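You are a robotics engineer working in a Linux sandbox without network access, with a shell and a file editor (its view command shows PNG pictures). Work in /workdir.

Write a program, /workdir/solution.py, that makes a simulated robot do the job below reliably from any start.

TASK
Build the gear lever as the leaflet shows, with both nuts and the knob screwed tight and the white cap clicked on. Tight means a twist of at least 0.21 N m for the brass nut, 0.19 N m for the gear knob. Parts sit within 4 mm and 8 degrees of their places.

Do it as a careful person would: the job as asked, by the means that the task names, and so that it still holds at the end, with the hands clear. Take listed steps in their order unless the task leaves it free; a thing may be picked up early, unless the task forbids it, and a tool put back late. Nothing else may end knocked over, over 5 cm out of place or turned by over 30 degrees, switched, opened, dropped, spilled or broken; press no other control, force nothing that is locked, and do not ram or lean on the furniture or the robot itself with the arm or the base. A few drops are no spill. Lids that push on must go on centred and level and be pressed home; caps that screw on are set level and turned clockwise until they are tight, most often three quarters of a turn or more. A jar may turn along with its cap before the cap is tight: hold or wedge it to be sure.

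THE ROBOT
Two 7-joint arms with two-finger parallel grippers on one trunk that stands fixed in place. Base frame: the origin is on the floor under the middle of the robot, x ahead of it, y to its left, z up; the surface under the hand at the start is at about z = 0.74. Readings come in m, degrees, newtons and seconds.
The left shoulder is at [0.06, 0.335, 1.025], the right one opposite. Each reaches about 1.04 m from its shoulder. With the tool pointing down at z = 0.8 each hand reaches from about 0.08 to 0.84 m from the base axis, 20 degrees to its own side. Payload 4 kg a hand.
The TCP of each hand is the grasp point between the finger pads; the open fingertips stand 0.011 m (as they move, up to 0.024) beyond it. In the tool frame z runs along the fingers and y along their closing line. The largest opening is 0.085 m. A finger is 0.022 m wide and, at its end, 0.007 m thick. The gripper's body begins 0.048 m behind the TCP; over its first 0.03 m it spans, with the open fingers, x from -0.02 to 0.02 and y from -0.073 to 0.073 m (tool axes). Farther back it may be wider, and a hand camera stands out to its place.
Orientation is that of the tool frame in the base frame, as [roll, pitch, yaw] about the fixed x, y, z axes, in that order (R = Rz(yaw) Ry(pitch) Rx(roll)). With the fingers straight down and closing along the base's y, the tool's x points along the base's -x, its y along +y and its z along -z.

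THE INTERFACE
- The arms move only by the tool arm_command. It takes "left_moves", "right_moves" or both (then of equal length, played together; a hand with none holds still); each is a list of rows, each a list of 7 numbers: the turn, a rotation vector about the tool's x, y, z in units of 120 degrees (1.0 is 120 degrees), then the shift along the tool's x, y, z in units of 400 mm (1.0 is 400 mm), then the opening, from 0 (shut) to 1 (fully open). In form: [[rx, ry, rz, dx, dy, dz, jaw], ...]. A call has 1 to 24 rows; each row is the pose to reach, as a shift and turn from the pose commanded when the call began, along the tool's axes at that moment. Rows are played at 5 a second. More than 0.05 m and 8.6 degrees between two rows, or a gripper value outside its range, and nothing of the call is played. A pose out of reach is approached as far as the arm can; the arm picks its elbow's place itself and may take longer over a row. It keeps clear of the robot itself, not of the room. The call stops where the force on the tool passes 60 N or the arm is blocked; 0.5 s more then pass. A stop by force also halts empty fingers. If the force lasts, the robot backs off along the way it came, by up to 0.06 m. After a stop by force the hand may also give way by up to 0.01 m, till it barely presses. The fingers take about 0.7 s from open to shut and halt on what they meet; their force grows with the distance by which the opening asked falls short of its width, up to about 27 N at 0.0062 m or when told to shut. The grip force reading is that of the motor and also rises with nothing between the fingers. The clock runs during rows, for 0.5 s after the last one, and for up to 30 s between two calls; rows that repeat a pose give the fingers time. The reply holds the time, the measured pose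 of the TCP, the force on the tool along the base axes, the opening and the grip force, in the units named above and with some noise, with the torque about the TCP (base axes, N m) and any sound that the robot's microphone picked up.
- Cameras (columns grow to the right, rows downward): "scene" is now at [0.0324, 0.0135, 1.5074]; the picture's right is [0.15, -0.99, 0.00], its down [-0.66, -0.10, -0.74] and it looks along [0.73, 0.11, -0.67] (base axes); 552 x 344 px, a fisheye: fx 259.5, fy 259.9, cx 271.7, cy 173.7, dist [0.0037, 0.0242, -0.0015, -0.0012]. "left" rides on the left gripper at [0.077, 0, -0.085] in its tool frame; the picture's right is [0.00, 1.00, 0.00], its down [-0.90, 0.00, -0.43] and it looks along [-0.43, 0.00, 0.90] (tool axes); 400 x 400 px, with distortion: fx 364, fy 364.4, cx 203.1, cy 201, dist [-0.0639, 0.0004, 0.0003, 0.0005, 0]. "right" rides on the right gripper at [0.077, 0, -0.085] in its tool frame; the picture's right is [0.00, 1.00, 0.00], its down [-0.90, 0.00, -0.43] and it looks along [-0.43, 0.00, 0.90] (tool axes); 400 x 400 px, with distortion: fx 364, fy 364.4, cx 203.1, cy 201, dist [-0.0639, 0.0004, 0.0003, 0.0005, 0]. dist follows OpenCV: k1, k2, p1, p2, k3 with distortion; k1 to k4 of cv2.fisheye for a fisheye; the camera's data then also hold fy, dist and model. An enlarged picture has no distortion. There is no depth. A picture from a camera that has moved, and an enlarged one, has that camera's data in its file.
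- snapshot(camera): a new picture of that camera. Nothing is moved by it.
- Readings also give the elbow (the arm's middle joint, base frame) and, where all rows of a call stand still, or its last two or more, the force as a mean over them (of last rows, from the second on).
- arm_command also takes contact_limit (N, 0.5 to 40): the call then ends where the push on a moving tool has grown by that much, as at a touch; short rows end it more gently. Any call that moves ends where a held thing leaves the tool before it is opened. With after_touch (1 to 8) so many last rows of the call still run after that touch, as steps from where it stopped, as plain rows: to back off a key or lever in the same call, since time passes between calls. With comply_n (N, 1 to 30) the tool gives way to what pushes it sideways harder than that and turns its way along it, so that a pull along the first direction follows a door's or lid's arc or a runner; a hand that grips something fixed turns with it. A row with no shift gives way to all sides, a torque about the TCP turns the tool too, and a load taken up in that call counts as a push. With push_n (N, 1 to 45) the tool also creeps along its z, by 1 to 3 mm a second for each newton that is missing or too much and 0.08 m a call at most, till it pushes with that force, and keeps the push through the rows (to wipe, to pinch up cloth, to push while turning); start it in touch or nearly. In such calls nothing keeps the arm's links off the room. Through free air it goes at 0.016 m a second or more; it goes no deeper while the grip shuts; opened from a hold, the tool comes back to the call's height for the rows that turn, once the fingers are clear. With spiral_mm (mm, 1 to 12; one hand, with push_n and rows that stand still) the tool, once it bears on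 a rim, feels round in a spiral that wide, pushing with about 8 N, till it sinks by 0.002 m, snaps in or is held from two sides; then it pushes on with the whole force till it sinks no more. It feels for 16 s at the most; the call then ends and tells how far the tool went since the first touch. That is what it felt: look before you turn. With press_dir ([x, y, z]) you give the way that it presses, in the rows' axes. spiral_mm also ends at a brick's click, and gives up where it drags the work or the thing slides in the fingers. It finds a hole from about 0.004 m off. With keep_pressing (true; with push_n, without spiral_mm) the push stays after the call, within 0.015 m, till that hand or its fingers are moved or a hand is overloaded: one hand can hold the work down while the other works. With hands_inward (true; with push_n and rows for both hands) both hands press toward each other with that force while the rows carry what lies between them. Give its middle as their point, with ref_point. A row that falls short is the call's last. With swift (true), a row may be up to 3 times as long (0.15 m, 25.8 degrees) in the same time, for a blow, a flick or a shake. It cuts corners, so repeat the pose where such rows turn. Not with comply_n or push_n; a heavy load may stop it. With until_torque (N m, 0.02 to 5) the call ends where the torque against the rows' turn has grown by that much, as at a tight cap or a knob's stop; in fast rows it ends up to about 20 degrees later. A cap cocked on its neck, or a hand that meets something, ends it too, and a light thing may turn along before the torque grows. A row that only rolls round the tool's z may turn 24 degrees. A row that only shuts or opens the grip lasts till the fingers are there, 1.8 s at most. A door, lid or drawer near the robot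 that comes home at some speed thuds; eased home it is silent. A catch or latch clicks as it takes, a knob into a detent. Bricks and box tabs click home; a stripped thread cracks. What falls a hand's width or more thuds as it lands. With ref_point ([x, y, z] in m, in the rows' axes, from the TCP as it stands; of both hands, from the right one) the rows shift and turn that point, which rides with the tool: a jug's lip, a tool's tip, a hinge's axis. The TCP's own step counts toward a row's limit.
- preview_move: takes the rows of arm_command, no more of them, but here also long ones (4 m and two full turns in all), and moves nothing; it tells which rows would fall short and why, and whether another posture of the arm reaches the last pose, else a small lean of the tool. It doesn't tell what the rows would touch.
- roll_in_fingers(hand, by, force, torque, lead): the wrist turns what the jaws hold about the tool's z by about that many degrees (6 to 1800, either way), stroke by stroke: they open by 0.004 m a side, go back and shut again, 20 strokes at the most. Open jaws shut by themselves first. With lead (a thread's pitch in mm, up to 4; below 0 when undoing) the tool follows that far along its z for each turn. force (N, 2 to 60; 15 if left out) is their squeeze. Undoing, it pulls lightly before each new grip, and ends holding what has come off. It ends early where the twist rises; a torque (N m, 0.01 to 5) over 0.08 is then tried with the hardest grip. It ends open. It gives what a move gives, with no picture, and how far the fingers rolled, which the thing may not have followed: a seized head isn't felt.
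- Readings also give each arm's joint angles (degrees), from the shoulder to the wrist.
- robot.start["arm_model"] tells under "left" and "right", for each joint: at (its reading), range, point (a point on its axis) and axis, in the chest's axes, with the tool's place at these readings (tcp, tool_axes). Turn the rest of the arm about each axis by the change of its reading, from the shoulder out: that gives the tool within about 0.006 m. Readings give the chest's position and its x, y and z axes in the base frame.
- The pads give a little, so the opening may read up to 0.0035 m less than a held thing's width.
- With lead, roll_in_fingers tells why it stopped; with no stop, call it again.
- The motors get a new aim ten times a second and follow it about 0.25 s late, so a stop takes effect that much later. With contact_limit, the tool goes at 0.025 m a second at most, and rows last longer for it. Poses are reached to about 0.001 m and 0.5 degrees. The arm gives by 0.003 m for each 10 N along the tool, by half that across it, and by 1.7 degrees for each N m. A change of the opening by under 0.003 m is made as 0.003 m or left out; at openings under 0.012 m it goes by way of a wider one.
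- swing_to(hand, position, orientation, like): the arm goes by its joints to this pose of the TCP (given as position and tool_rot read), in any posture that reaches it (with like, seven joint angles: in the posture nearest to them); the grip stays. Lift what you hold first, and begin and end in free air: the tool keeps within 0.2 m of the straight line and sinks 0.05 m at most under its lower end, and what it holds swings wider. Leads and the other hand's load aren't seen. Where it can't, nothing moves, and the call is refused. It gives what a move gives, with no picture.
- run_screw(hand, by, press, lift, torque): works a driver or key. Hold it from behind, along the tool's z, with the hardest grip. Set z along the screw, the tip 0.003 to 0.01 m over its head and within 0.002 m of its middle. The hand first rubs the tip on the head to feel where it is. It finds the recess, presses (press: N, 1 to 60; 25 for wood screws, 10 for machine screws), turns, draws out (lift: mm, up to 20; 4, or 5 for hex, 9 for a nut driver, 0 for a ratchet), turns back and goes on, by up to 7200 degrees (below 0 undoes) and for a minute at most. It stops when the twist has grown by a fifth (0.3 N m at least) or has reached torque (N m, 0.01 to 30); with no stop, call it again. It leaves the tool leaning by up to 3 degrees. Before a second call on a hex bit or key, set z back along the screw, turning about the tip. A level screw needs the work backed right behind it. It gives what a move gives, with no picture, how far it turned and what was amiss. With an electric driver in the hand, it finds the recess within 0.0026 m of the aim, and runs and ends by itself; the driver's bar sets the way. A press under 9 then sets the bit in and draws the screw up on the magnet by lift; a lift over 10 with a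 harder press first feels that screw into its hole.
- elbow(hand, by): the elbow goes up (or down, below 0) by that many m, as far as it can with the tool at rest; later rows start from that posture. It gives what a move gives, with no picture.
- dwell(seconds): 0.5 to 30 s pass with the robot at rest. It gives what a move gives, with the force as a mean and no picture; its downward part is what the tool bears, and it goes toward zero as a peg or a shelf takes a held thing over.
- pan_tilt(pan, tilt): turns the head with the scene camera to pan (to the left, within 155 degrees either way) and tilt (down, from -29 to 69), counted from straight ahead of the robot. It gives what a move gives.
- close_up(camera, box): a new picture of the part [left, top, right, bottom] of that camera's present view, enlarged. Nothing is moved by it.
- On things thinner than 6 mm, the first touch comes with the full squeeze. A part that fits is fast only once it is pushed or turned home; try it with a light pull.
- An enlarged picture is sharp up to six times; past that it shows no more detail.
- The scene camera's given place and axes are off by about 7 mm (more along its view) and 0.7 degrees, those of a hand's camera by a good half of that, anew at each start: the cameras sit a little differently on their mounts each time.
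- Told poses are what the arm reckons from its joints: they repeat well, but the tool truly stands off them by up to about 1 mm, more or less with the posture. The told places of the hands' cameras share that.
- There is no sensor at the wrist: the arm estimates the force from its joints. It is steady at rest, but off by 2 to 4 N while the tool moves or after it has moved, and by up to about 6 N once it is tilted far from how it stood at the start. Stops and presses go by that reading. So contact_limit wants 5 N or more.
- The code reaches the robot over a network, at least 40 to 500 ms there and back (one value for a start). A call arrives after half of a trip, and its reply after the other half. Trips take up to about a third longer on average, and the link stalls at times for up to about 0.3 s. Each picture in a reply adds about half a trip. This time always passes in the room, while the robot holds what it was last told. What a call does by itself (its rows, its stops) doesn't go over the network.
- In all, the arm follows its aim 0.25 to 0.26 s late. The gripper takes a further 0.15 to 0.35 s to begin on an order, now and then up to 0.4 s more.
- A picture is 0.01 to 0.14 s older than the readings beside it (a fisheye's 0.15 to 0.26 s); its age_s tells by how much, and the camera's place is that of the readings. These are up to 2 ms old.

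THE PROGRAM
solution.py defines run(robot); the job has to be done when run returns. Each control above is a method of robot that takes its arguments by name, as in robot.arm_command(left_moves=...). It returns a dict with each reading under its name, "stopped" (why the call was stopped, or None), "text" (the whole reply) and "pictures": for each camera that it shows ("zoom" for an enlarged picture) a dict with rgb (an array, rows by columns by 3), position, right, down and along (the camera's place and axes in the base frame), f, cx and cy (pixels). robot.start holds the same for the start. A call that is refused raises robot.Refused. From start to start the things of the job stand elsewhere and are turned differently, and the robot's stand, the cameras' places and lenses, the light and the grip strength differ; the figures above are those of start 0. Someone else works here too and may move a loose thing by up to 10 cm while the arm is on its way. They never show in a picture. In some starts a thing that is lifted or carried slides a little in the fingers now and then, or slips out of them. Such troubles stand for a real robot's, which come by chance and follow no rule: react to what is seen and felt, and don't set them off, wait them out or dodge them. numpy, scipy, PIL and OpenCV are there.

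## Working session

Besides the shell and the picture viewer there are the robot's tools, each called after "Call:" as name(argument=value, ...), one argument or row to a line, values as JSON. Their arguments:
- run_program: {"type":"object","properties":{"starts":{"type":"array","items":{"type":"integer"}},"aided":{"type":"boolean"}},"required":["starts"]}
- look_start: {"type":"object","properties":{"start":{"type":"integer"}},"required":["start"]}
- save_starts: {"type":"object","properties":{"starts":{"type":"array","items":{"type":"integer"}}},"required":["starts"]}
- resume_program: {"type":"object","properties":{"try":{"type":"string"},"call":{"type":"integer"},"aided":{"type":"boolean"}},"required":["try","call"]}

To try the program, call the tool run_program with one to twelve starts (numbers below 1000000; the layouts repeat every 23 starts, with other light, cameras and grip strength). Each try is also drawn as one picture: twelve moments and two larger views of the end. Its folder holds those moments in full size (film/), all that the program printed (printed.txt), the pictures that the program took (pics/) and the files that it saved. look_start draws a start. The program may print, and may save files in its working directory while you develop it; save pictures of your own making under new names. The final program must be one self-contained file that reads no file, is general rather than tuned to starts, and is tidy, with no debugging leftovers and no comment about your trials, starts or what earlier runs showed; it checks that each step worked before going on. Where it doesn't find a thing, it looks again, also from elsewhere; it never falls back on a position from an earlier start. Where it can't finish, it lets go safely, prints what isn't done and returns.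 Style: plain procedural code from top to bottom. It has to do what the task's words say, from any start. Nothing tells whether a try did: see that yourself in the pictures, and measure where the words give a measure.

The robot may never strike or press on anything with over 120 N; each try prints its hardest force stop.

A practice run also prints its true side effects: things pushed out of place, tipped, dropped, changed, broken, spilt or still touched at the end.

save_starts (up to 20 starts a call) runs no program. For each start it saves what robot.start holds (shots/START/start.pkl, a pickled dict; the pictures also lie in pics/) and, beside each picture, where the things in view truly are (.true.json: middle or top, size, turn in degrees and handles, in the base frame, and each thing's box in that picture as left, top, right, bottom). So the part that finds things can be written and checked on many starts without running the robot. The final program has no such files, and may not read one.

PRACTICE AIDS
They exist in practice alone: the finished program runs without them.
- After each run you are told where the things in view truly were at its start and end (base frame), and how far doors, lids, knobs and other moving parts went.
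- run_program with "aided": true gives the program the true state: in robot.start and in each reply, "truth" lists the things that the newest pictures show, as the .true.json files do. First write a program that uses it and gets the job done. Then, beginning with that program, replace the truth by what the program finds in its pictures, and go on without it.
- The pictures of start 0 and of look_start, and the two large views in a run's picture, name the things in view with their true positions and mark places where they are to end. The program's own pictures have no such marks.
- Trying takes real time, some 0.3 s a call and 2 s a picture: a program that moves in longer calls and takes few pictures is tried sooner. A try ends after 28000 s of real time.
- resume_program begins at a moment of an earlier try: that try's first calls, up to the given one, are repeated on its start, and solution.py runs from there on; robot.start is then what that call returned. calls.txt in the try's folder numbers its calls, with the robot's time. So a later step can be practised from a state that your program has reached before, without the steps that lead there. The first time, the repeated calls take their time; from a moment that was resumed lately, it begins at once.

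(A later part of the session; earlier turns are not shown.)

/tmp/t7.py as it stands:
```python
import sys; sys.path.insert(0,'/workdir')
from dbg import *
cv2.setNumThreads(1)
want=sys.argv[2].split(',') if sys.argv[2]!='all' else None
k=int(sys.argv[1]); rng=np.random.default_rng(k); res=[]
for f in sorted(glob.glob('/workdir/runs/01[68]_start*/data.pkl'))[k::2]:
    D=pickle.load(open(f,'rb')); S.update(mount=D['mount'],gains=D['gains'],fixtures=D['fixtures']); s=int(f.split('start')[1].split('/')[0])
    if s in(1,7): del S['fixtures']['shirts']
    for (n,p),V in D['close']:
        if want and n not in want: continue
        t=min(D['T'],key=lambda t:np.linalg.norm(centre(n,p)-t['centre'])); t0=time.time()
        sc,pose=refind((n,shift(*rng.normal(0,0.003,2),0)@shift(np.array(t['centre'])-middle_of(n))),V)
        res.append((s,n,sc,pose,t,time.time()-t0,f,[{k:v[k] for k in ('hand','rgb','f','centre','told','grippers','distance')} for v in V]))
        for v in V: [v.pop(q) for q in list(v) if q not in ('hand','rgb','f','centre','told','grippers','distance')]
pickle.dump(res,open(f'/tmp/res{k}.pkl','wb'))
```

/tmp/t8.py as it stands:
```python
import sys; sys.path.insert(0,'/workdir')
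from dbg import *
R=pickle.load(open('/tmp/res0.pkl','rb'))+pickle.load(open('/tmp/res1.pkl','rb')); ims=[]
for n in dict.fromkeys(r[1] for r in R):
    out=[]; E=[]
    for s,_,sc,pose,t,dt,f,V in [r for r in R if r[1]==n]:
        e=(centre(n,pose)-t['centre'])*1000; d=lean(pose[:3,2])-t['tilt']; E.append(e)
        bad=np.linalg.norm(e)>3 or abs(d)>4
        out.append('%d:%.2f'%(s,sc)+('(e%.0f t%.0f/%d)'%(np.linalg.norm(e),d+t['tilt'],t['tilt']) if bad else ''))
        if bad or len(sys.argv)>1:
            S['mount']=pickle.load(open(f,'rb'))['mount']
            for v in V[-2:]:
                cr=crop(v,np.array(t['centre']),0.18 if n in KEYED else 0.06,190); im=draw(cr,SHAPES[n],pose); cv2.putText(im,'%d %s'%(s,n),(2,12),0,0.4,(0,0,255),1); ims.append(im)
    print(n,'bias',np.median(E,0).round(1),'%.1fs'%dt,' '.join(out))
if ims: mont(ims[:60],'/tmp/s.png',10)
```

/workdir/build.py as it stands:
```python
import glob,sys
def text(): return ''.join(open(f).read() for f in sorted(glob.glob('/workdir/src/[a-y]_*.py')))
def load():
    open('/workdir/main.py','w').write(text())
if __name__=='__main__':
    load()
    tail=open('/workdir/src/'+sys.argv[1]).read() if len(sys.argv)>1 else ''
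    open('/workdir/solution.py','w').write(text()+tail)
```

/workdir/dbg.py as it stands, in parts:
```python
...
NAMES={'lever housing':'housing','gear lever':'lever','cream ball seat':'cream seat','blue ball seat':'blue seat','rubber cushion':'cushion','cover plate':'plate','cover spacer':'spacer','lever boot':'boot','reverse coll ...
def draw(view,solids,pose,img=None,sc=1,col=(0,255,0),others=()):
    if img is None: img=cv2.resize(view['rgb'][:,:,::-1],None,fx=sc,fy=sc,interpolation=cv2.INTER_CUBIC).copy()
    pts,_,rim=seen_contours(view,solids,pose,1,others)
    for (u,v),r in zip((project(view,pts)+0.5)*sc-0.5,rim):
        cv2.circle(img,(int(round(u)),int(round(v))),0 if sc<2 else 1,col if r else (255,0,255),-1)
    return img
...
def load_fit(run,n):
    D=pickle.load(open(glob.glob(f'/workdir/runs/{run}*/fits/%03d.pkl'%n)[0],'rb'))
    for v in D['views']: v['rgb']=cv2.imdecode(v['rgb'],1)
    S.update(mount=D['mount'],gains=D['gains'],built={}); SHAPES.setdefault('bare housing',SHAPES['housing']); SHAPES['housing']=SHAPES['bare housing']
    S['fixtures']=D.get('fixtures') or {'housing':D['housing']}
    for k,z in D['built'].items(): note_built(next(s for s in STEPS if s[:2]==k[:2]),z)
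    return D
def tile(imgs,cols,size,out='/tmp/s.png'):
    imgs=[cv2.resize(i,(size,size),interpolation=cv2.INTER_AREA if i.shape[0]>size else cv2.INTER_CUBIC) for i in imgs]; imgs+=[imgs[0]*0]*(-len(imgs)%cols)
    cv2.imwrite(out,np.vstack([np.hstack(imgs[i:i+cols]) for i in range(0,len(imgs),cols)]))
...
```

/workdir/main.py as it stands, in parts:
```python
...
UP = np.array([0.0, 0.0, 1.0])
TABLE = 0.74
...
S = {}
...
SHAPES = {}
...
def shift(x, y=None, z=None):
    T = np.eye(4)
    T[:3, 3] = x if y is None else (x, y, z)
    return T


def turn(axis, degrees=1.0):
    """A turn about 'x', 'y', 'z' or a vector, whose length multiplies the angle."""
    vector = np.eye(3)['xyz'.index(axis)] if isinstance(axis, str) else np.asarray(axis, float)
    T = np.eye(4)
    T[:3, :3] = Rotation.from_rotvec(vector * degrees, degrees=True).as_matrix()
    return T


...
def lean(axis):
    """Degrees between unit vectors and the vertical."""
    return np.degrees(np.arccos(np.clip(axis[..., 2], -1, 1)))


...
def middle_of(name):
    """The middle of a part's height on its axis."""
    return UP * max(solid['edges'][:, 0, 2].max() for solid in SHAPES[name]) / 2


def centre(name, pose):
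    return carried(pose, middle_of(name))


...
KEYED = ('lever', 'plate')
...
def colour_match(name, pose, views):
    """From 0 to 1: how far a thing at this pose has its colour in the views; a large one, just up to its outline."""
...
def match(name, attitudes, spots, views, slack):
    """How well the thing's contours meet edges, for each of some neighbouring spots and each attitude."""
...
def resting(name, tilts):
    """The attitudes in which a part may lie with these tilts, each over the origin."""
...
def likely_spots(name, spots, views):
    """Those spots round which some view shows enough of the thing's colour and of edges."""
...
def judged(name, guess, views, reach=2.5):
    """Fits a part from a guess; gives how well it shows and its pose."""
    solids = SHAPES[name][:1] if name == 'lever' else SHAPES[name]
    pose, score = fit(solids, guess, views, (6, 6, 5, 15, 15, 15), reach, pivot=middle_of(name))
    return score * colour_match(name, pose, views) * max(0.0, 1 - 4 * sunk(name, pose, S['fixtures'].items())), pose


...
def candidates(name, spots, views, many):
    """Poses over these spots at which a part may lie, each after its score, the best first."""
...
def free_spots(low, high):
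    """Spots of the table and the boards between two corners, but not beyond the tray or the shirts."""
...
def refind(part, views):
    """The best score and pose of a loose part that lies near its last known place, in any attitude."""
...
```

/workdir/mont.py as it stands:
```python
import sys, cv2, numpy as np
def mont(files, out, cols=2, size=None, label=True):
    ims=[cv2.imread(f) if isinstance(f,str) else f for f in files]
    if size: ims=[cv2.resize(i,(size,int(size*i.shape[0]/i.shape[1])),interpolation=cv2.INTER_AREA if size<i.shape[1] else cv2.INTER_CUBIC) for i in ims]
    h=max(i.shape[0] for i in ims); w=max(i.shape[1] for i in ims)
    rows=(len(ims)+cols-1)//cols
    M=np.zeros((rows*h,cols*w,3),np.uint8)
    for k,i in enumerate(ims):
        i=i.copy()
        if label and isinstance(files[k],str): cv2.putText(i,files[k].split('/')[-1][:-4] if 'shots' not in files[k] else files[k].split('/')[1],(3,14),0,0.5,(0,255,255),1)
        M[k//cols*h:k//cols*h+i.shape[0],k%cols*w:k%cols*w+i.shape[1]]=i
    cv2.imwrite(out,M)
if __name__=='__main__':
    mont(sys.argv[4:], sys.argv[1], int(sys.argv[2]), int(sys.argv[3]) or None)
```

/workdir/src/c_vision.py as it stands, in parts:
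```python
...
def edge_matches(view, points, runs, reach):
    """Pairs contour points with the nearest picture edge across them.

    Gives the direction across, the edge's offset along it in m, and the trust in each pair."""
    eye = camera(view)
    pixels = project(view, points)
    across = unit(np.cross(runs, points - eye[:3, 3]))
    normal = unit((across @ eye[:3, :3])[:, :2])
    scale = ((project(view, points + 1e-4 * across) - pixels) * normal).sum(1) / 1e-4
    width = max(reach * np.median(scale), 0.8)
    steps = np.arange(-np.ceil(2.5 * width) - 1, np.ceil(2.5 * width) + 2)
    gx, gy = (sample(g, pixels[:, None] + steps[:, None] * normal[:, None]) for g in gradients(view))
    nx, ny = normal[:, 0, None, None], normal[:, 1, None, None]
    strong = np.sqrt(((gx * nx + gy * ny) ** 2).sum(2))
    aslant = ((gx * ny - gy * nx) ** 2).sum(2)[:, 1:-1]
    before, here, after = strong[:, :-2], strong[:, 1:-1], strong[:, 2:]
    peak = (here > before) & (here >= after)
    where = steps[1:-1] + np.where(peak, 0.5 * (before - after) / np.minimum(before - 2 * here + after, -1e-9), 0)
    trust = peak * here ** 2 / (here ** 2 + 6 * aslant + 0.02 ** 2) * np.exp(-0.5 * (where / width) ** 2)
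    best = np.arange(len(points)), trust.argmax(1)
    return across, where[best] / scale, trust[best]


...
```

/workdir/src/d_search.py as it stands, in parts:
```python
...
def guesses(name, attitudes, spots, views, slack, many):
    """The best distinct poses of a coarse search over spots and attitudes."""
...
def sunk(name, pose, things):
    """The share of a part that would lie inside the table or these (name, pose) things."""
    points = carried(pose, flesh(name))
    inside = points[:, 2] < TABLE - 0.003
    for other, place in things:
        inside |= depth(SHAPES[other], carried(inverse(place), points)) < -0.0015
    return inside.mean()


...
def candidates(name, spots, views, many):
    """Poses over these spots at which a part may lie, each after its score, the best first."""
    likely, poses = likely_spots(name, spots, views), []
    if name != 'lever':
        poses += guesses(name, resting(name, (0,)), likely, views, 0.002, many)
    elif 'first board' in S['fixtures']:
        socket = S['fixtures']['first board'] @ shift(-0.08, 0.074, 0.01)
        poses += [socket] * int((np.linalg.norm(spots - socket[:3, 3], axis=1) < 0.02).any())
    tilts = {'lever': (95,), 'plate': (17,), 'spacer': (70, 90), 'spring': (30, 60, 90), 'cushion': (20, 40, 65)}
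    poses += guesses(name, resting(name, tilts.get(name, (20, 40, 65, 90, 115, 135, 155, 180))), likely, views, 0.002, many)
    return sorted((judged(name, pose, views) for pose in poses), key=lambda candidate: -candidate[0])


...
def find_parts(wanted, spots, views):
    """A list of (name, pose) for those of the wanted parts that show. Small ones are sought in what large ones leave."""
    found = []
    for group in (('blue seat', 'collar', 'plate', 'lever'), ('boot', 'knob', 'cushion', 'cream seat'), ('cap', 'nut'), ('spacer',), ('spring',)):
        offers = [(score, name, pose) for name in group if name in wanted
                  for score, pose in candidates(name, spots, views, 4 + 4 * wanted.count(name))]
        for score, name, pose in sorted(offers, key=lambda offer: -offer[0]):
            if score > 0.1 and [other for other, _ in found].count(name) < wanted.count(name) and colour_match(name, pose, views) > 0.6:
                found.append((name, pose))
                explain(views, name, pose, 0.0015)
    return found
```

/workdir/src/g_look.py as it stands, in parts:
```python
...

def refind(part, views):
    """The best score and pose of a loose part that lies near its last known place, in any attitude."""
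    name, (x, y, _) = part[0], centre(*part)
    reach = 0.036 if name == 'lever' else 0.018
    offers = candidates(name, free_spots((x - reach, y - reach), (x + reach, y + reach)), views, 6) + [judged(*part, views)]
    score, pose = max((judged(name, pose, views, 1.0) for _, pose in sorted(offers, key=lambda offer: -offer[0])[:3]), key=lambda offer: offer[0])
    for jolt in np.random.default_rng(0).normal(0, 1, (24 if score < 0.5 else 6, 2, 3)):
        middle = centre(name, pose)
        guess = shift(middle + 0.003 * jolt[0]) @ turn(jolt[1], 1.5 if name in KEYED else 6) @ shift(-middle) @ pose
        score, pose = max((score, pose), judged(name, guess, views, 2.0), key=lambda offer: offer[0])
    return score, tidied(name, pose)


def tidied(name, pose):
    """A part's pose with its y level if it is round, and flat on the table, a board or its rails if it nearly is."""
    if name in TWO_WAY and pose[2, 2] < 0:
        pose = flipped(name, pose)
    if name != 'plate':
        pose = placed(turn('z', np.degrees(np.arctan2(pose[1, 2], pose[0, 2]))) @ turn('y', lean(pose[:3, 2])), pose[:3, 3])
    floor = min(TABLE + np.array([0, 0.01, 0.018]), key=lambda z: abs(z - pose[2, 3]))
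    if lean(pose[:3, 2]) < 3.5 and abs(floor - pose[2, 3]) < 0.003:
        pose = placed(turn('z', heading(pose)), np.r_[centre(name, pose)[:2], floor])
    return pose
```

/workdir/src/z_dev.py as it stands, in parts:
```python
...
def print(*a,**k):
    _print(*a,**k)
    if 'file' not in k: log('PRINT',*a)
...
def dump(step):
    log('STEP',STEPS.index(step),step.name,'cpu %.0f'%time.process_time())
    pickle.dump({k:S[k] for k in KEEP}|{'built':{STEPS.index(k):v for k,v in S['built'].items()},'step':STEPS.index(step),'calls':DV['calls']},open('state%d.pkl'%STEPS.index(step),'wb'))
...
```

View /tmp/s.png

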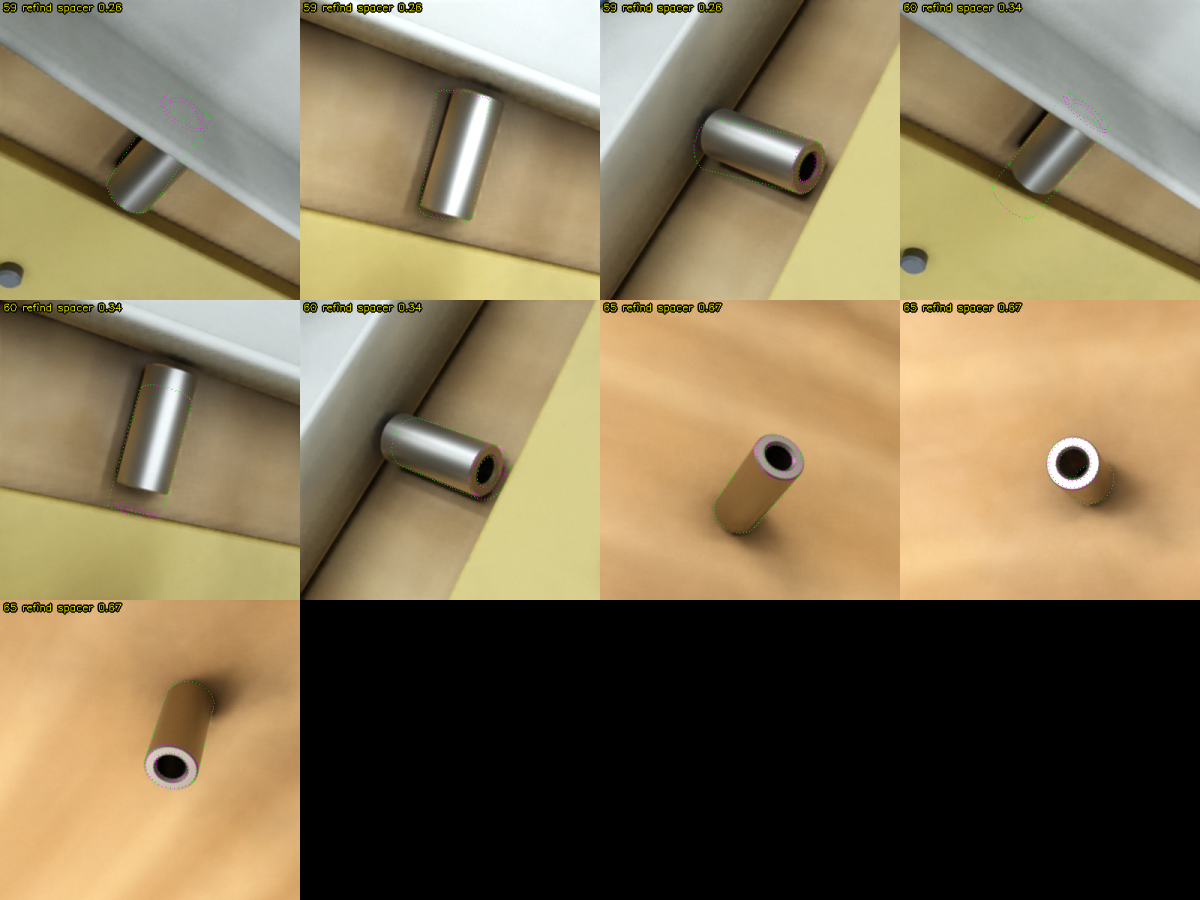

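```bash
cd /workdir; cat /tmp/go7.sh; ls /tmp/*.py; cat /tmp/e7.py 2>/dev/null | head -60; cat src/z_collect.py
```

```text
cd /workdir; export OMP_NUM_THREADS=1 OPENBLAS_NUM_THREADS=1; python3 /tmp/t7.py 0 $1 & sleep 2; python3 /tmp/t7.py 1 $1; wait; python3 /tmp/t8.py $2
/tmp/a.py
/tmp/b.py
/tmp/e1.py
/tmp/e2.py
/tmp/l1.py
/tmp/p1.py
/tmp/p2.py
/tmp/r.py
/tmp/t1.py
/tmp/t2.py
/tmp/t3.py
/tmp/t4.py
/tmp/t5.py
/tmp/t6.py
/tmp/t7.py
/tmp/t8.py


import pickle,time,sys
sys.path.insert(0,'/workdir')
NAMES={'lever housing':'housing','gear lever':'lever','cream ball seat':'cream seat','blue ball seat':'blue seat','rubber cushion':'cushion','cover plate':'plate','cover spacer':'spacer','lever boot':'boot','reverse collar':'collar','collar spring':'spring','brass nut':'nut','gear knob':'knob','gate cap':'cap'}
PARTS=['cream seat','lever','blue seat','cushion','spacer','spacer','plate','nut','nut','boot','collar','spring','knob','cap']
def bare(vs): return [{k:v[k] for k in ('hand','rgb','f','centre','told','grippers','distance')} for v in vs]
def run(robot):
    cv2.setNumThreads(1)
    begin(robot); T={}; E=[]; _call=globals()['call']
    def spy(control,**a):
        r=_call(control,**a)
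        for t in r.get('truth',[]):
            if t['name'] in NAMES: T[t['name'],tuple(t['centre'])]=t
        if control in('arm_command','elbow'): E.append((control,{h:(tool(h),r[h+'_elbow'],r[h+'_joint angles']) for h in SIDE}))
        return r
    globals()['call']=spy
    V=[]; D={}
    for hand in SIDE:
        views=survey(hand); S['gains'][hand]=colour_gains(views); find_fixtures(['housing'],views); calibrate(hand); V+=bare(views)
        D[hand]=S['fixtures']['housing']
    find_fixtures(['board','board','tray','leaflet','shirts'],V); V=bare(V)
    D.update(V=V,mount=S['mount'],gains=S['gains'],fixtures=S['fixtures'],T=list(T.values()),close=[],E=E)
    pickle.dump(D,open('data.pkl','wb'))
    for t in D['T']:
        n=NAMES[t['name']]
        if n!='housing': S['parts'].append((n,shift(np.array(t['centre']))@turn('y',t['tilt']*(n!='lever' or t['tilt']>20))@shift(-middle_of(n))))
    for part in sorted(S['parts'],key=lambda p:-p[1][1,3]):
        try: D['close'].append((part,bare(close_look(part))))
        except RuntimeError as e: print(part[0],e)
    pickle.dump(D,open('data.pkl','wb')); print([len(c[1]) for c in D['close']],S['now']['time_s'])
```

```bash
cd /workdir; cat /tmp/t7.py /tmp/t8.py
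```

```text
import sys; sys.path.insert(0,'/workdir')
from dbg import *
cv2.setNumThreads(1)
want=sys.argv[2].split(',') if sys.argv[2]!='all' else None
k=int(sys.argv[1]); rng=np.random.default_rng(k); res=[]
for f in sorted(glob.glob('/workdir/runs/01[68]_start*/data.pkl'))[k::2]:
    D=pickle.load(open(f,'rb')); S.update(mount=D['mount'],gains=D['gains'],fixtures=D['fixtures']); s=int(f.split('start')[1].split('/')[0])
    if s in(1,7): del S['fixtures']['shirts']
    for (n,p),V in D['close']:
        if want and n not in want: continue
        t=min(D['T'],key=lambda t:np.linalg.norm(centre(n,p)-t['centre'])); t0=time.time()
        sc,pose=refind((n,shift(*rng.normal(0,0.003,2),0)@shift(np.array(t['centre'])-middle_of(n))),V)
        res.append((s,n,sc,pose,t,time.time()-t0,f,[{k:v[k] for k in ('hand','rgb','f','centre','told','grippers','distance')} for v in V]))
        for v in V: [v.pop(q) for q in list(v) if q not in ('hand','rgb','f','centre','told','grippers','distance')]
pickle.dump(res,open(f'/tmp/res{k}.pkl','wb'))
import sys; sys.path.insert(0,'/workdir')
from dbg import *
R=pickle.load(open('/tmp/res0.pkl','rb'))+pickle.load(open('/tmp/res1.pkl','rb')); ims=[]
for n in dict.fromkeys(r[1] for r in R):
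    out=[]; E=[]
    for s,_,sc,pose,t,dt,f,V in [r for r in R if r[1]==n]:
        e=(centre(n,pose)-t['centre'])*1000; d=lean(pose[:3,2])-t['tilt']; E.append(e)
        bad=np.linalg.norm(e)>3 or abs(d)>4
        out.append('%d:%.2f'%(s,sc)+('(e%.0f t%.0f/%d)'%(np.linalg.norm(e),d+t['tilt'],t['tilt']) if bad else ''))
        if bad or len(sys.argv)>1:
            S['mount']=pickle.load(open(f,'rb'))['mount']
            for v in V[-2:]:
                cr=crop(v,np.array(t['centre']),0.18 if n in KEYED else 0.06,190); im=draw(cr,SHAPES[n],pose); cv2.putText(im,'%d %s'%(s,n),(2,12),0,0.4,(0,0,255),1); ims.append(im)
    print(n,'bias',np.median(E,0).round(1),'%.1fs'%dt,' '.join(out))
if ims: mont(ims[:60],'/tmp/s.png',10)
```

```bash
cd /workdir; bash /tmp/go7.sh spacer,lever,spring,nut; sed -i 's/6 \* aslant + 0.02 \*\* 2/6 * aslant + 0.008 ** 2/' src/c_vision.py;  bash /tmp/go7.sh spacer,lever,spring,nut
```

```text
spacer bias [ 0.4 -0.3  0.5] 1.6s 3:0.52 3:0.63 0:0.59 0:0.59 10:0.69 10:0.63 7:0.60 7:0.69 9:0.68 9:0.52 1:0.61 1:0.61 8:0.26(e15 t83/90) 8:0.56
lever bias [ 0.   0.3 -0.1] 4.0s 3:0.57 0:0.59 10:0.60 7:0.37 9:0.60 1:0.64 8:0.63
nut bias [-0.4  0.1  0.5] 1.8s 3:0.44 3:0.49 0:0.64 0:0.67 10:0.61 10:0.60 9:0.63 9:0.66 1:0.52 1:0.70 5:0.65 5:0.55 8:0.64 8:0.63
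spring bias [-0.2  0.1  0. ] 2.3s 0:0.58 10:0.56 9:0.58 1:0.53 5:0.56 8:0.59
spacer bias [ 0.3 -0.2  0.5] 3.3s 3:0.52 3:0.65 0:0.61 0:0.61 10:0.72 10:0.66 7:0.61 7:0.71 9:0.69 9:0.50 1:0.63 1:0.63 8:0.31(e16 t84/90) 8:0.59
lever bias [-0.   0.3 -0.1] 2.5s 3:0.58 0:0.60 10:0.62 7:0.40 9:0.60 1:0.65 8:0.65
nut bias [-0.4  0.1  0.5] 1.4s 3:0.46 3:0.50 0:0.66 0:0.68 10:0.63 10:0.62 9:0.64 9:0.68 1:0.54 1:0.71 5:0.67 5:0.57 8:0.65 8:0.64
spring bias [-0.2  0.   0. ] 1.1s 0:0.60 10:0.58 9:0.60 1:0.54 5:0.57 8:0.59
```

```bash
cd /workdir; sed -i 's/6 \* aslant + 0.008 \*\* 2/6 * aslant + 0.02 ** 2/' src/c_vision.py; cat > /tmp/t9.py <<'E'
import sys; sys.path.insert(0,'/workdir')
from dbg import *
R=pickle.load(open('/tmp/res0.pkl','rb'))+pickle.load(open('/tmp/res1.pkl','rb')); I=[]
for s,n,sc,pose,t,dt,f,V in R:
    if (n=='spacer' and sc<0.45) or (n=='lever' and s==7):
        S['mount']=pickle.load(open(f,'rb'))['mount']; print(t)
        I+=[draw(v,SHAPES[n],pose) for v in V]
tile(I,3,400)
E
python3 /tmp/t9.py
```

```text
{'name': 'gear lever', 'centre': [0.757, 0.282, 0.752], 'size': [0.03, 0.03, 0.152], 'yaw': 31.0, 'tilt': 95, 'foot_top_z': [0.729, 0.774]}
{'name': 'cover spacer', 'centre': [0.637, 0.425, 0.748], 'size': [0.016, 0.016, 0.037], 'yaw': 177.0, 'tilt': 90, 'foot_top_z': [0.737, 0.759]}
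```

View /tmp/s.png

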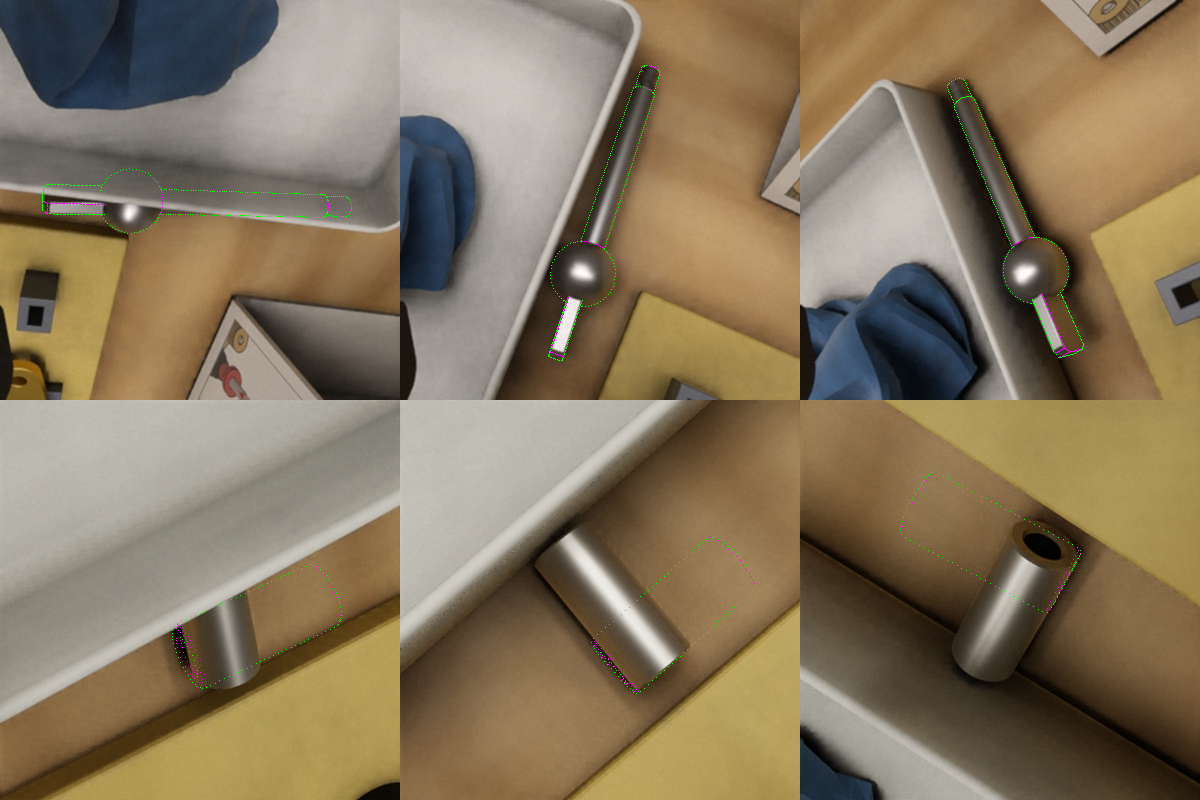

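```bash
cd /workdir; python3 - <<'E'
def sub(f,a,b,n=1):
    s=open('src/'+f).read(); assert s.count(a)>=1,(f,a); open('src/'+f,'w').write(s.replace(a,b) if n==0 else s.replace(a,b,n))
sub('d_search.py','''inside the table or these (name, pose) things."""''','''inside the table or these (name, pose) things; the tray's rim overhangs."""''')
sub('d_search.py',"points)) < -0.0015\n","points)) < (-0.012 if other == 'tray' else -0.0015)\n")
E
bash /tmp/go7.sh spacer,lever; cat > /tmp/t1.py <<'E'
import sys; sys.path.insert(0,'/workdir')
from dbg import *
for n in (59,60):
  D=load_fit('022_start3',n); t=time.time()
  for V in (D['views'],D['views'][1:]):
    sc,p=refind(('spacer',D['pose']),V); print(n,round(sc,2),(centre('spacer',p)*1000).round(1),lean(p[:3,2]).round(1),time.time()-t)
E
python3 /tmp/t1.py
```

```text
spacer bias [ 0.  -0.3  0.5] 1.7s 3:0.52 3:0.63 0:0.59 0:0.59 10:0.69 10:0.63 7:0.59 7:0.69 9:0.68 9:0.52 1:0.61 1:0.61 8:0.45 8:0.56
lever bias [ 0.6  0.  -0.1] 2.9s 3:0.57 0:0.42(e6 t95/95) 10:0.60 7:0.36(e9 t91/95) 9:0.60 1:0.64 8:0.63
59 0.52 [607.8 424.4 746.3] 89.5 2.036085367202759
59 0.72 [607.9 424.5 746.2] 89.3 2.821014165878296
60 0.37 [606.1 416.8 755.7] 86.6 2.0869193077087402
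60 0.54 [607.1 423.9 750.3] 82.5 3.4066221714019775
```

```bash
cd /workdir; cat > /tmp/b1.py <<'E'
import sys; sys.path.insert(0,'/workdir')
from dbg import *
cv2.setNumThreads(1)
import os
if not os.path.exists('/tmp/bench.pkl'):
    B=[]
    for f in sorted(glob.glob('/workdir/runs/01[68]_start*/data.pkl')):
        D=pickle.load(open(f,'rb')); s=int(f.split('start')[1].split('/')[0])
        if s in(1,7): del D['fixtures']['shirts']
        for (n,p),V in D['close']:
            t=min(D['T'],key=lambda t:np.linalg.norm(centre(n,p)-t['centre']))
            if t['tilt']>30 and n in('lever','spacer','nut'): B.append((s,n,t,V,D['mount'],D['gains'],D['fixtures']))
    for r,ns in (('022_start7',(11,12,14)),('022_start3',(59,60))):
        for k in ns:
            D=load_fit(r,k); t=min([t for t in D['truth'] if NAMES.get(t['name'])==D['name']],key=lambda t:np.linalg.norm(centre(D['name'],D['pose'])-t['centre']))
            B.append((k,D['name'],t,D['views'],D['mount'],D['gains'],D['fixtures']))
    pickle.dump(B,open('/tmp/bench.pkl','wb'))
B=pickle.load(open('/tmp/bench.pkl','rb')); rng=np.random.default_rng(1)
for s,n,t,V,m,g,F in B[int(sys.argv[1])::2]:
    S.update(mount=m,gains=g,fixtures=F); out=[]; t0=time.time()
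    for i in range(4):
        sc,pose=refind((n,shift(*rng.normal(0,0.004,2),0)@shift(np.array(t['centre'])-middle_of(n))),V)
        e=np.linalg.norm(centre(n,pose)-t['centre'])*1000; d=lean(pose[:3,2])-t['tilt']
        out.append('%.2f'%sc+('(e%.0f t%.0f)'%(e,d) if e>3.5 or abs(d)>4 else ''))
    print(s,n,*out,'%.1fs'%((time.time()-t0)/4))
E
cat > /tmp/b1.sh <<'E'
cd /workdir; export OMP_NUM_THREADS=1 OPENBLAS_NUM_THREADS=1; python3 build.py; python3 /tmp/b1.py 0 > /tmp/o0 & sleep ${1:-1}; python3 /tmp/b1.py 1 > /tmp/o1; wait; cat /tmp/o0 /tmp/o1 | sort -k2,2 -k1n
E
bash /tmp/b1.sh 25
```

```text
0 lever 0.59 0.59 0.59 0.59 1.6s
1 lever 0.64 0.64 0.64 0.64 2.0s
7 lever 0.36(e7 t0) 0.37(e7 t0) 0.37(e7 t0) 0.37 2.7s
8 lever 0.63 0.64 0.63 0.63 1.5s
9 lever 0.60 0.60 0.60 0.60 2.0s
10 lever 0.60 0.60 0.60 0.60 1.4s
11 lever 0.52 0.30(e8 t1) 0.52 0.51 1.3s
12 lever 0.52 0.52 0.52 0.29(e8 t0) 1.5s
14 lever 0.52 0.52 0.52 0.52 1.1s
3 nut 0.27(e3 t-79) 0.31(e2 t-5) 0.44 0.44 2.8s
3 nut 0.49 0.49 0.49 0.49 2.5s
8 nut 0.64 0.64 0.64 0.64 1.3s
3 spacer 0.52 0.52 0.52 0.52 1.9s
8 spacer 0.44 0.45 0.25(e15 t-8) 0.27(e15 t-6) 2.0s
9 spacer 0.53 0.51 0.52 0.51 2.2s
9 spacer 0.68 0.68 0.68 0.68 1.3s
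59 spacer 0.53 0.52 0.53 0.53 2.7s
60 spacer 0.56 0.37(e11 t-3) 0.57 0.57 1.3s
```

```bash
cd /workdir; python3 - <<'E'
s=open('src/g_look.py').read()
a=s.index('def refind'); b=s.index('def tidied')
s=s[:a]+'''def refind(part, views):
    """The best score and pose of a loose part that lies near its last known place, in any attitude."""
    name, (x, y, _) = part[0], centre(*part)
    reach = 0.036 if name == 'lever' else 0.018
    offers = candidates(name, free_spots((x - reach, y - reach), (x + reach, y + reach)), views, 14) + [judged(*part, views)]
    for i, (push, twist, slide) in enumerate(np.random.default_rng(0).normal(0, 1, (60, 3, 3))):
        offers.sort(key=lambda offer: -offer[0])
        if i > 8 and offers[0][0] > 0.55:
            break
        pose = offers[i % 3 * (i // 3 % 3) % len(offers)][1] @ shift(middle_of(name) + UP * slide * 0.005)
        guess = shift(0.002 * push) @ pose @ turn(twist, 1.5 if name in KEYED else 6) @ shift(-middle_of(name))
        offers.append(judged(name, guess, views, 2.0))
    score, pose = judged(name, max(offers, key=lambda offer: offer[0])[1], views, 1.0)
    return score, tidied(name, pose)


'''+s[b:]
open('src/g_look.py','w').write(s)
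E
bash /tmp/b1.sh
```

```text
0 lever 0.59 0.59 0.59 0.59 1.5s
1 lever 0.64 0.64 0.64 0.64 1.6s
7 lever 0.30(e6 t0) 0.37(e7 t-0) 0.37(e7 t0) 0.38 4.0s
8 lever 0.63 0.64 0.64 0.64 1.6s
9 lever 0.60 0.59 0.59 0.60 1.6s
10 lever 0.60 0.60 0.60 0.60 1.4s
11 lever 0.51 0.52 0.52 0.51 4.0s
12 lever 0.28(e21 t-1) 0.52 0.52 0.52 3.9s
14 lever 0.52 0.52 0.52 0.52 3.9s
3 nut 0.33 0.33 0.45 0.45 4.8s
3 nut 0.49 0.49 0.49 0.49 4.6s
8 nut 0.64 0.65 0.65 0.64 2.2s
3 spacer 0.52 0.52 0.52 0.52 3.8s
8 spacer 0.45 0.45 0.36(e14 t-8) 0.41(e2 t-4) 3.8s
9 spacer 0.47 0.48 0.47 0.46 3.9s
9 spacer 0.68 0.68 0.68 0.68 1.6s
59 spacer 0.52 0.51 0.51 0.52 3.9s
60 spacer 0.57 0.56 0.57 0.57 2.3s
```

```bash
cd /workdir; cat > /tmp/b2.py <<'E'
import sys; sys.path.insert(0,'/workdir')
from dbg import *
cv2.setNumThreads(1)
B=pickle.load(open('/tmp/bench.pkl','rb')); rng=np.random.default_rng(1); I=[]
for s,n,t,V,m,g,F in B:
    if (s,n) not in((12,'lever'),(8,'spacer'),(3,'nut'),(7,'lever')): continue
    S.update(mount=m,gains=g,fixtures=F)
    sc,pose=max((refind((n,shift(*rng.normal(0,0.002,2),0)@shift(np.array(t['centre'])-middle_of(n))),V) for i in range(3)),key=lambda o:o[0])
    c=centre(n,pose); x,y,_=c; spots=free_spots((x-.0185,y-.0185),(x+.018,y+.018)); L=likely_spots(n,spots,V)
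    tilts = {'lever': (95,), 'spacer': (70, 90)}.get(n,(20, 40, 65, 90, 115, 135, 155, 180)); A=resting(n,tilts)
    M=match(n,A,spots,V,0.002); cs=np.array([centre(n,a) for a in A]); ax=np.array(A)[:,:3,2]@pose[:3,2]; ax=abs(ax) if n=='spacer' else ax
    d=np.linalg.norm(spots[:,None]+cs-c,axis=2); near=(d<0.004)&(ax>np.cos(np.radians(3 if n=='lever' else 14)))
    own=match(n,[shift(-c*[1,1,0]-UP*TABLE)@pose],np.array([[x,y,TABLE]]),V,0.002)[0,0]
    print(s,n,round(sc,2),'likely',len(L),len(spots),'dist to likely %.1f'%(np.linalg.norm(L[:,:2]-c[:2],axis=1).min()*1000),'near',near.sum(),M[near].max() if near.any() else 0,'own',own,'top',M.max(),'z',c[2],sorted(set(cs[:,2].round(4)))[:4],'colour',colour_match(n,pose,V))
    I+=[draw(v,SHAPES[n],pose) for v in V] if n=='nut' else []
tile(I,6,230)
E
python3 /tmp/b2.py
```

```text
3 nut 0.45 likely 169 169 dist to likely 0.7 near 12 0.472491426287957 own 0.5229034423828125 top 0.472491426287957 z 0.7545211993598041 [np.float64(0.0025), np.float64(0.0044), np.float64(0.0058), np.float64(0.007)] colour 1.0
3 nut 0.49 likely 169 169 dist to likely 0.7 near 6 0.615969459965544 own 0.6174317845758402 top 0.615969459965544 z 0.7522838745180557 [np.float64(0.0025), np.float64(0.0044), np.float64(0.0058), np.float64(0.007)] colour 1.0
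7 lever 0.38 likely 143 143 dist to likely 0.7 near 18 0.5514122944957806 own 0.5446524710025428 top 0.5514122944957806 z 0.7521010246847107 [np.float64(0.0064), np.float64(0.0124)] colour 1.0
8 spacer 0.45 likely 162 169 dist to likely 0.7 near 24 0.4354979317143278 own 0.4543368501483269 top 0.4354979317143278 z 0.7486958799729937 [np.float64(0.0019), np.float64(0.0075), np.float64(0.0079), np.float64(0.0135)] colour 1.0
12 lever 0.52 likely 125 143 dist to likely 0.7 near 18 0.6184080591741598 own 0.6239458479971256 top 0.6184080591741598 z 0.752266668532236 [np.float64(0.0064), np.float64(0.0124)] colour 1.0
```

```bash
cd /workdir; python3 - <<'E'
def sub(f,a,b,n=1):
    s=open('src/'+f).read(); assert s.count(a)>=1,(f,a); open('src/'+f,'w').write(s.replace(a,b) if n==0 else s.replace(a,b,n))
sub('d_search.py','''at which a part may lie, each after its score, the best first."""''','''at which a part may lie."""''')
sub('d_search.py',"""    poses += guesses(name, resting(name, tilts.get(name, (20, 40, 65, 90, 115, 135, 155, 180))), likely, views, 0.002, many)
    return sorted((judged(name, pose, views) for pose in poses), key=lambda candidate: -candidate[0])
""","""    return poses + guesses(name, resting(name, tilts.get(name, (20, 40, 65, 90, 115, 135, 155, 180))), likely, views, 0.002, many)
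""")
sub('d_search.py',"""        offers = [(score, name, pose) for name in group if name in wanted
                  for score, pose in candidates(name, spots, views, 4 + 4 * wanted.count(name))]
        for score, name, pose in""","""        offers = [(*judged(name, guess, views), name) for name in group if name in wanted
                  for guess in candidates(name, spots, views, 4 + 4 * wanted.count(name))]
        for score, pose, name in""")
s=open('src/g_look.py').read()
a=s.index('def refind'); b=s.index('def tidied')
s=s[:a]+'''def sharpened(name, guess, views):
    """The pose close to a guess at which a part's contours best meet edges."""
    middle = centre(name, guess)
    attitudes = [turn(way, 1.5 if name in KEYED else 7) @ shift(-middle) @ guess for way in np.mgrid[-1:2, -1:2, -1:2].reshape(3, -1).T]
    return (guesses(name, attitudes, middle + 0.0013 * np.mgrid[-3:4, -3:4, -3:4].reshape(3, -1).T, views, 0.0008, 1) + [guess])[0]


def refind(part, views):
    """The best score and pose of a loose part that lies near its last known place, in any attitude."""
    name, (x, y, _) = part[0], centre(*part)
    reach = 0.036 if name == 'lever' else 0.018
    poses = candidates(name, free_spots((x - reach, y - reach), (x + reach, y + reach)), views, 6) + [part[1]]
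    offers = [judged(name, pose, views) for pose in poses]
    for _ in range(3):
        offers = sorted(offers + [judged(name, sharpened(name, pose, views), views, 1.0) for pose in poses], key=lambda offer: -offer[0])
        poses = [pose for _, pose in offers[:3]]
    return offers[0][0], tidied(name, offers[0][1])


'''+s[b:]
open('src/g_look.py','w').write(s)
E
bash /tmp/b1.sh
```

```text
0 lever 0.59 0.59 0.59 0.59 1.6s
1 lever 0.64 0.64 0.64 0.64 1.7s
7 lever 0.31(e1 t-5) 0.31(e5 t-0) 0.32(e6 t1) 0.37 1.5s
8 lever 0.64 0.64 0.64 0.64 1.6s
9 lever 0.59 0.59 0.59 0.60 1.5s
10 lever 0.60 0.60 0.60 0.61 1.6s
11 lever 0.52 0.51 0.52 0.51 1.5s
12 lever 0.52 0.52 0.52 0.52 1.5s
14 lever 0.52 0.52 0.52 0.52 1.5s
3 nut 0.44 0.32(e3 t-5) 0.45 0.44 2.2s
3 nut 0.47 0.47 0.47 0.47 2.3s
8 nut 0.64 0.64 0.64 0.64 2.3s
3 spacer 0.53 0.52 0.53 0.53 2.1s
8 spacer 0.45 0.45 0.45 0.45 2.1s
9 spacer 0.49 0.49 0.49 0.48 2.0s
9 spacer 0.68 0.68 0.68 0.68 2.1s
59 spacer 0.53 0.53 0.53 0.53 2.0s
60 spacer 0.57 0.57 0.57 0.57 2.0s
```

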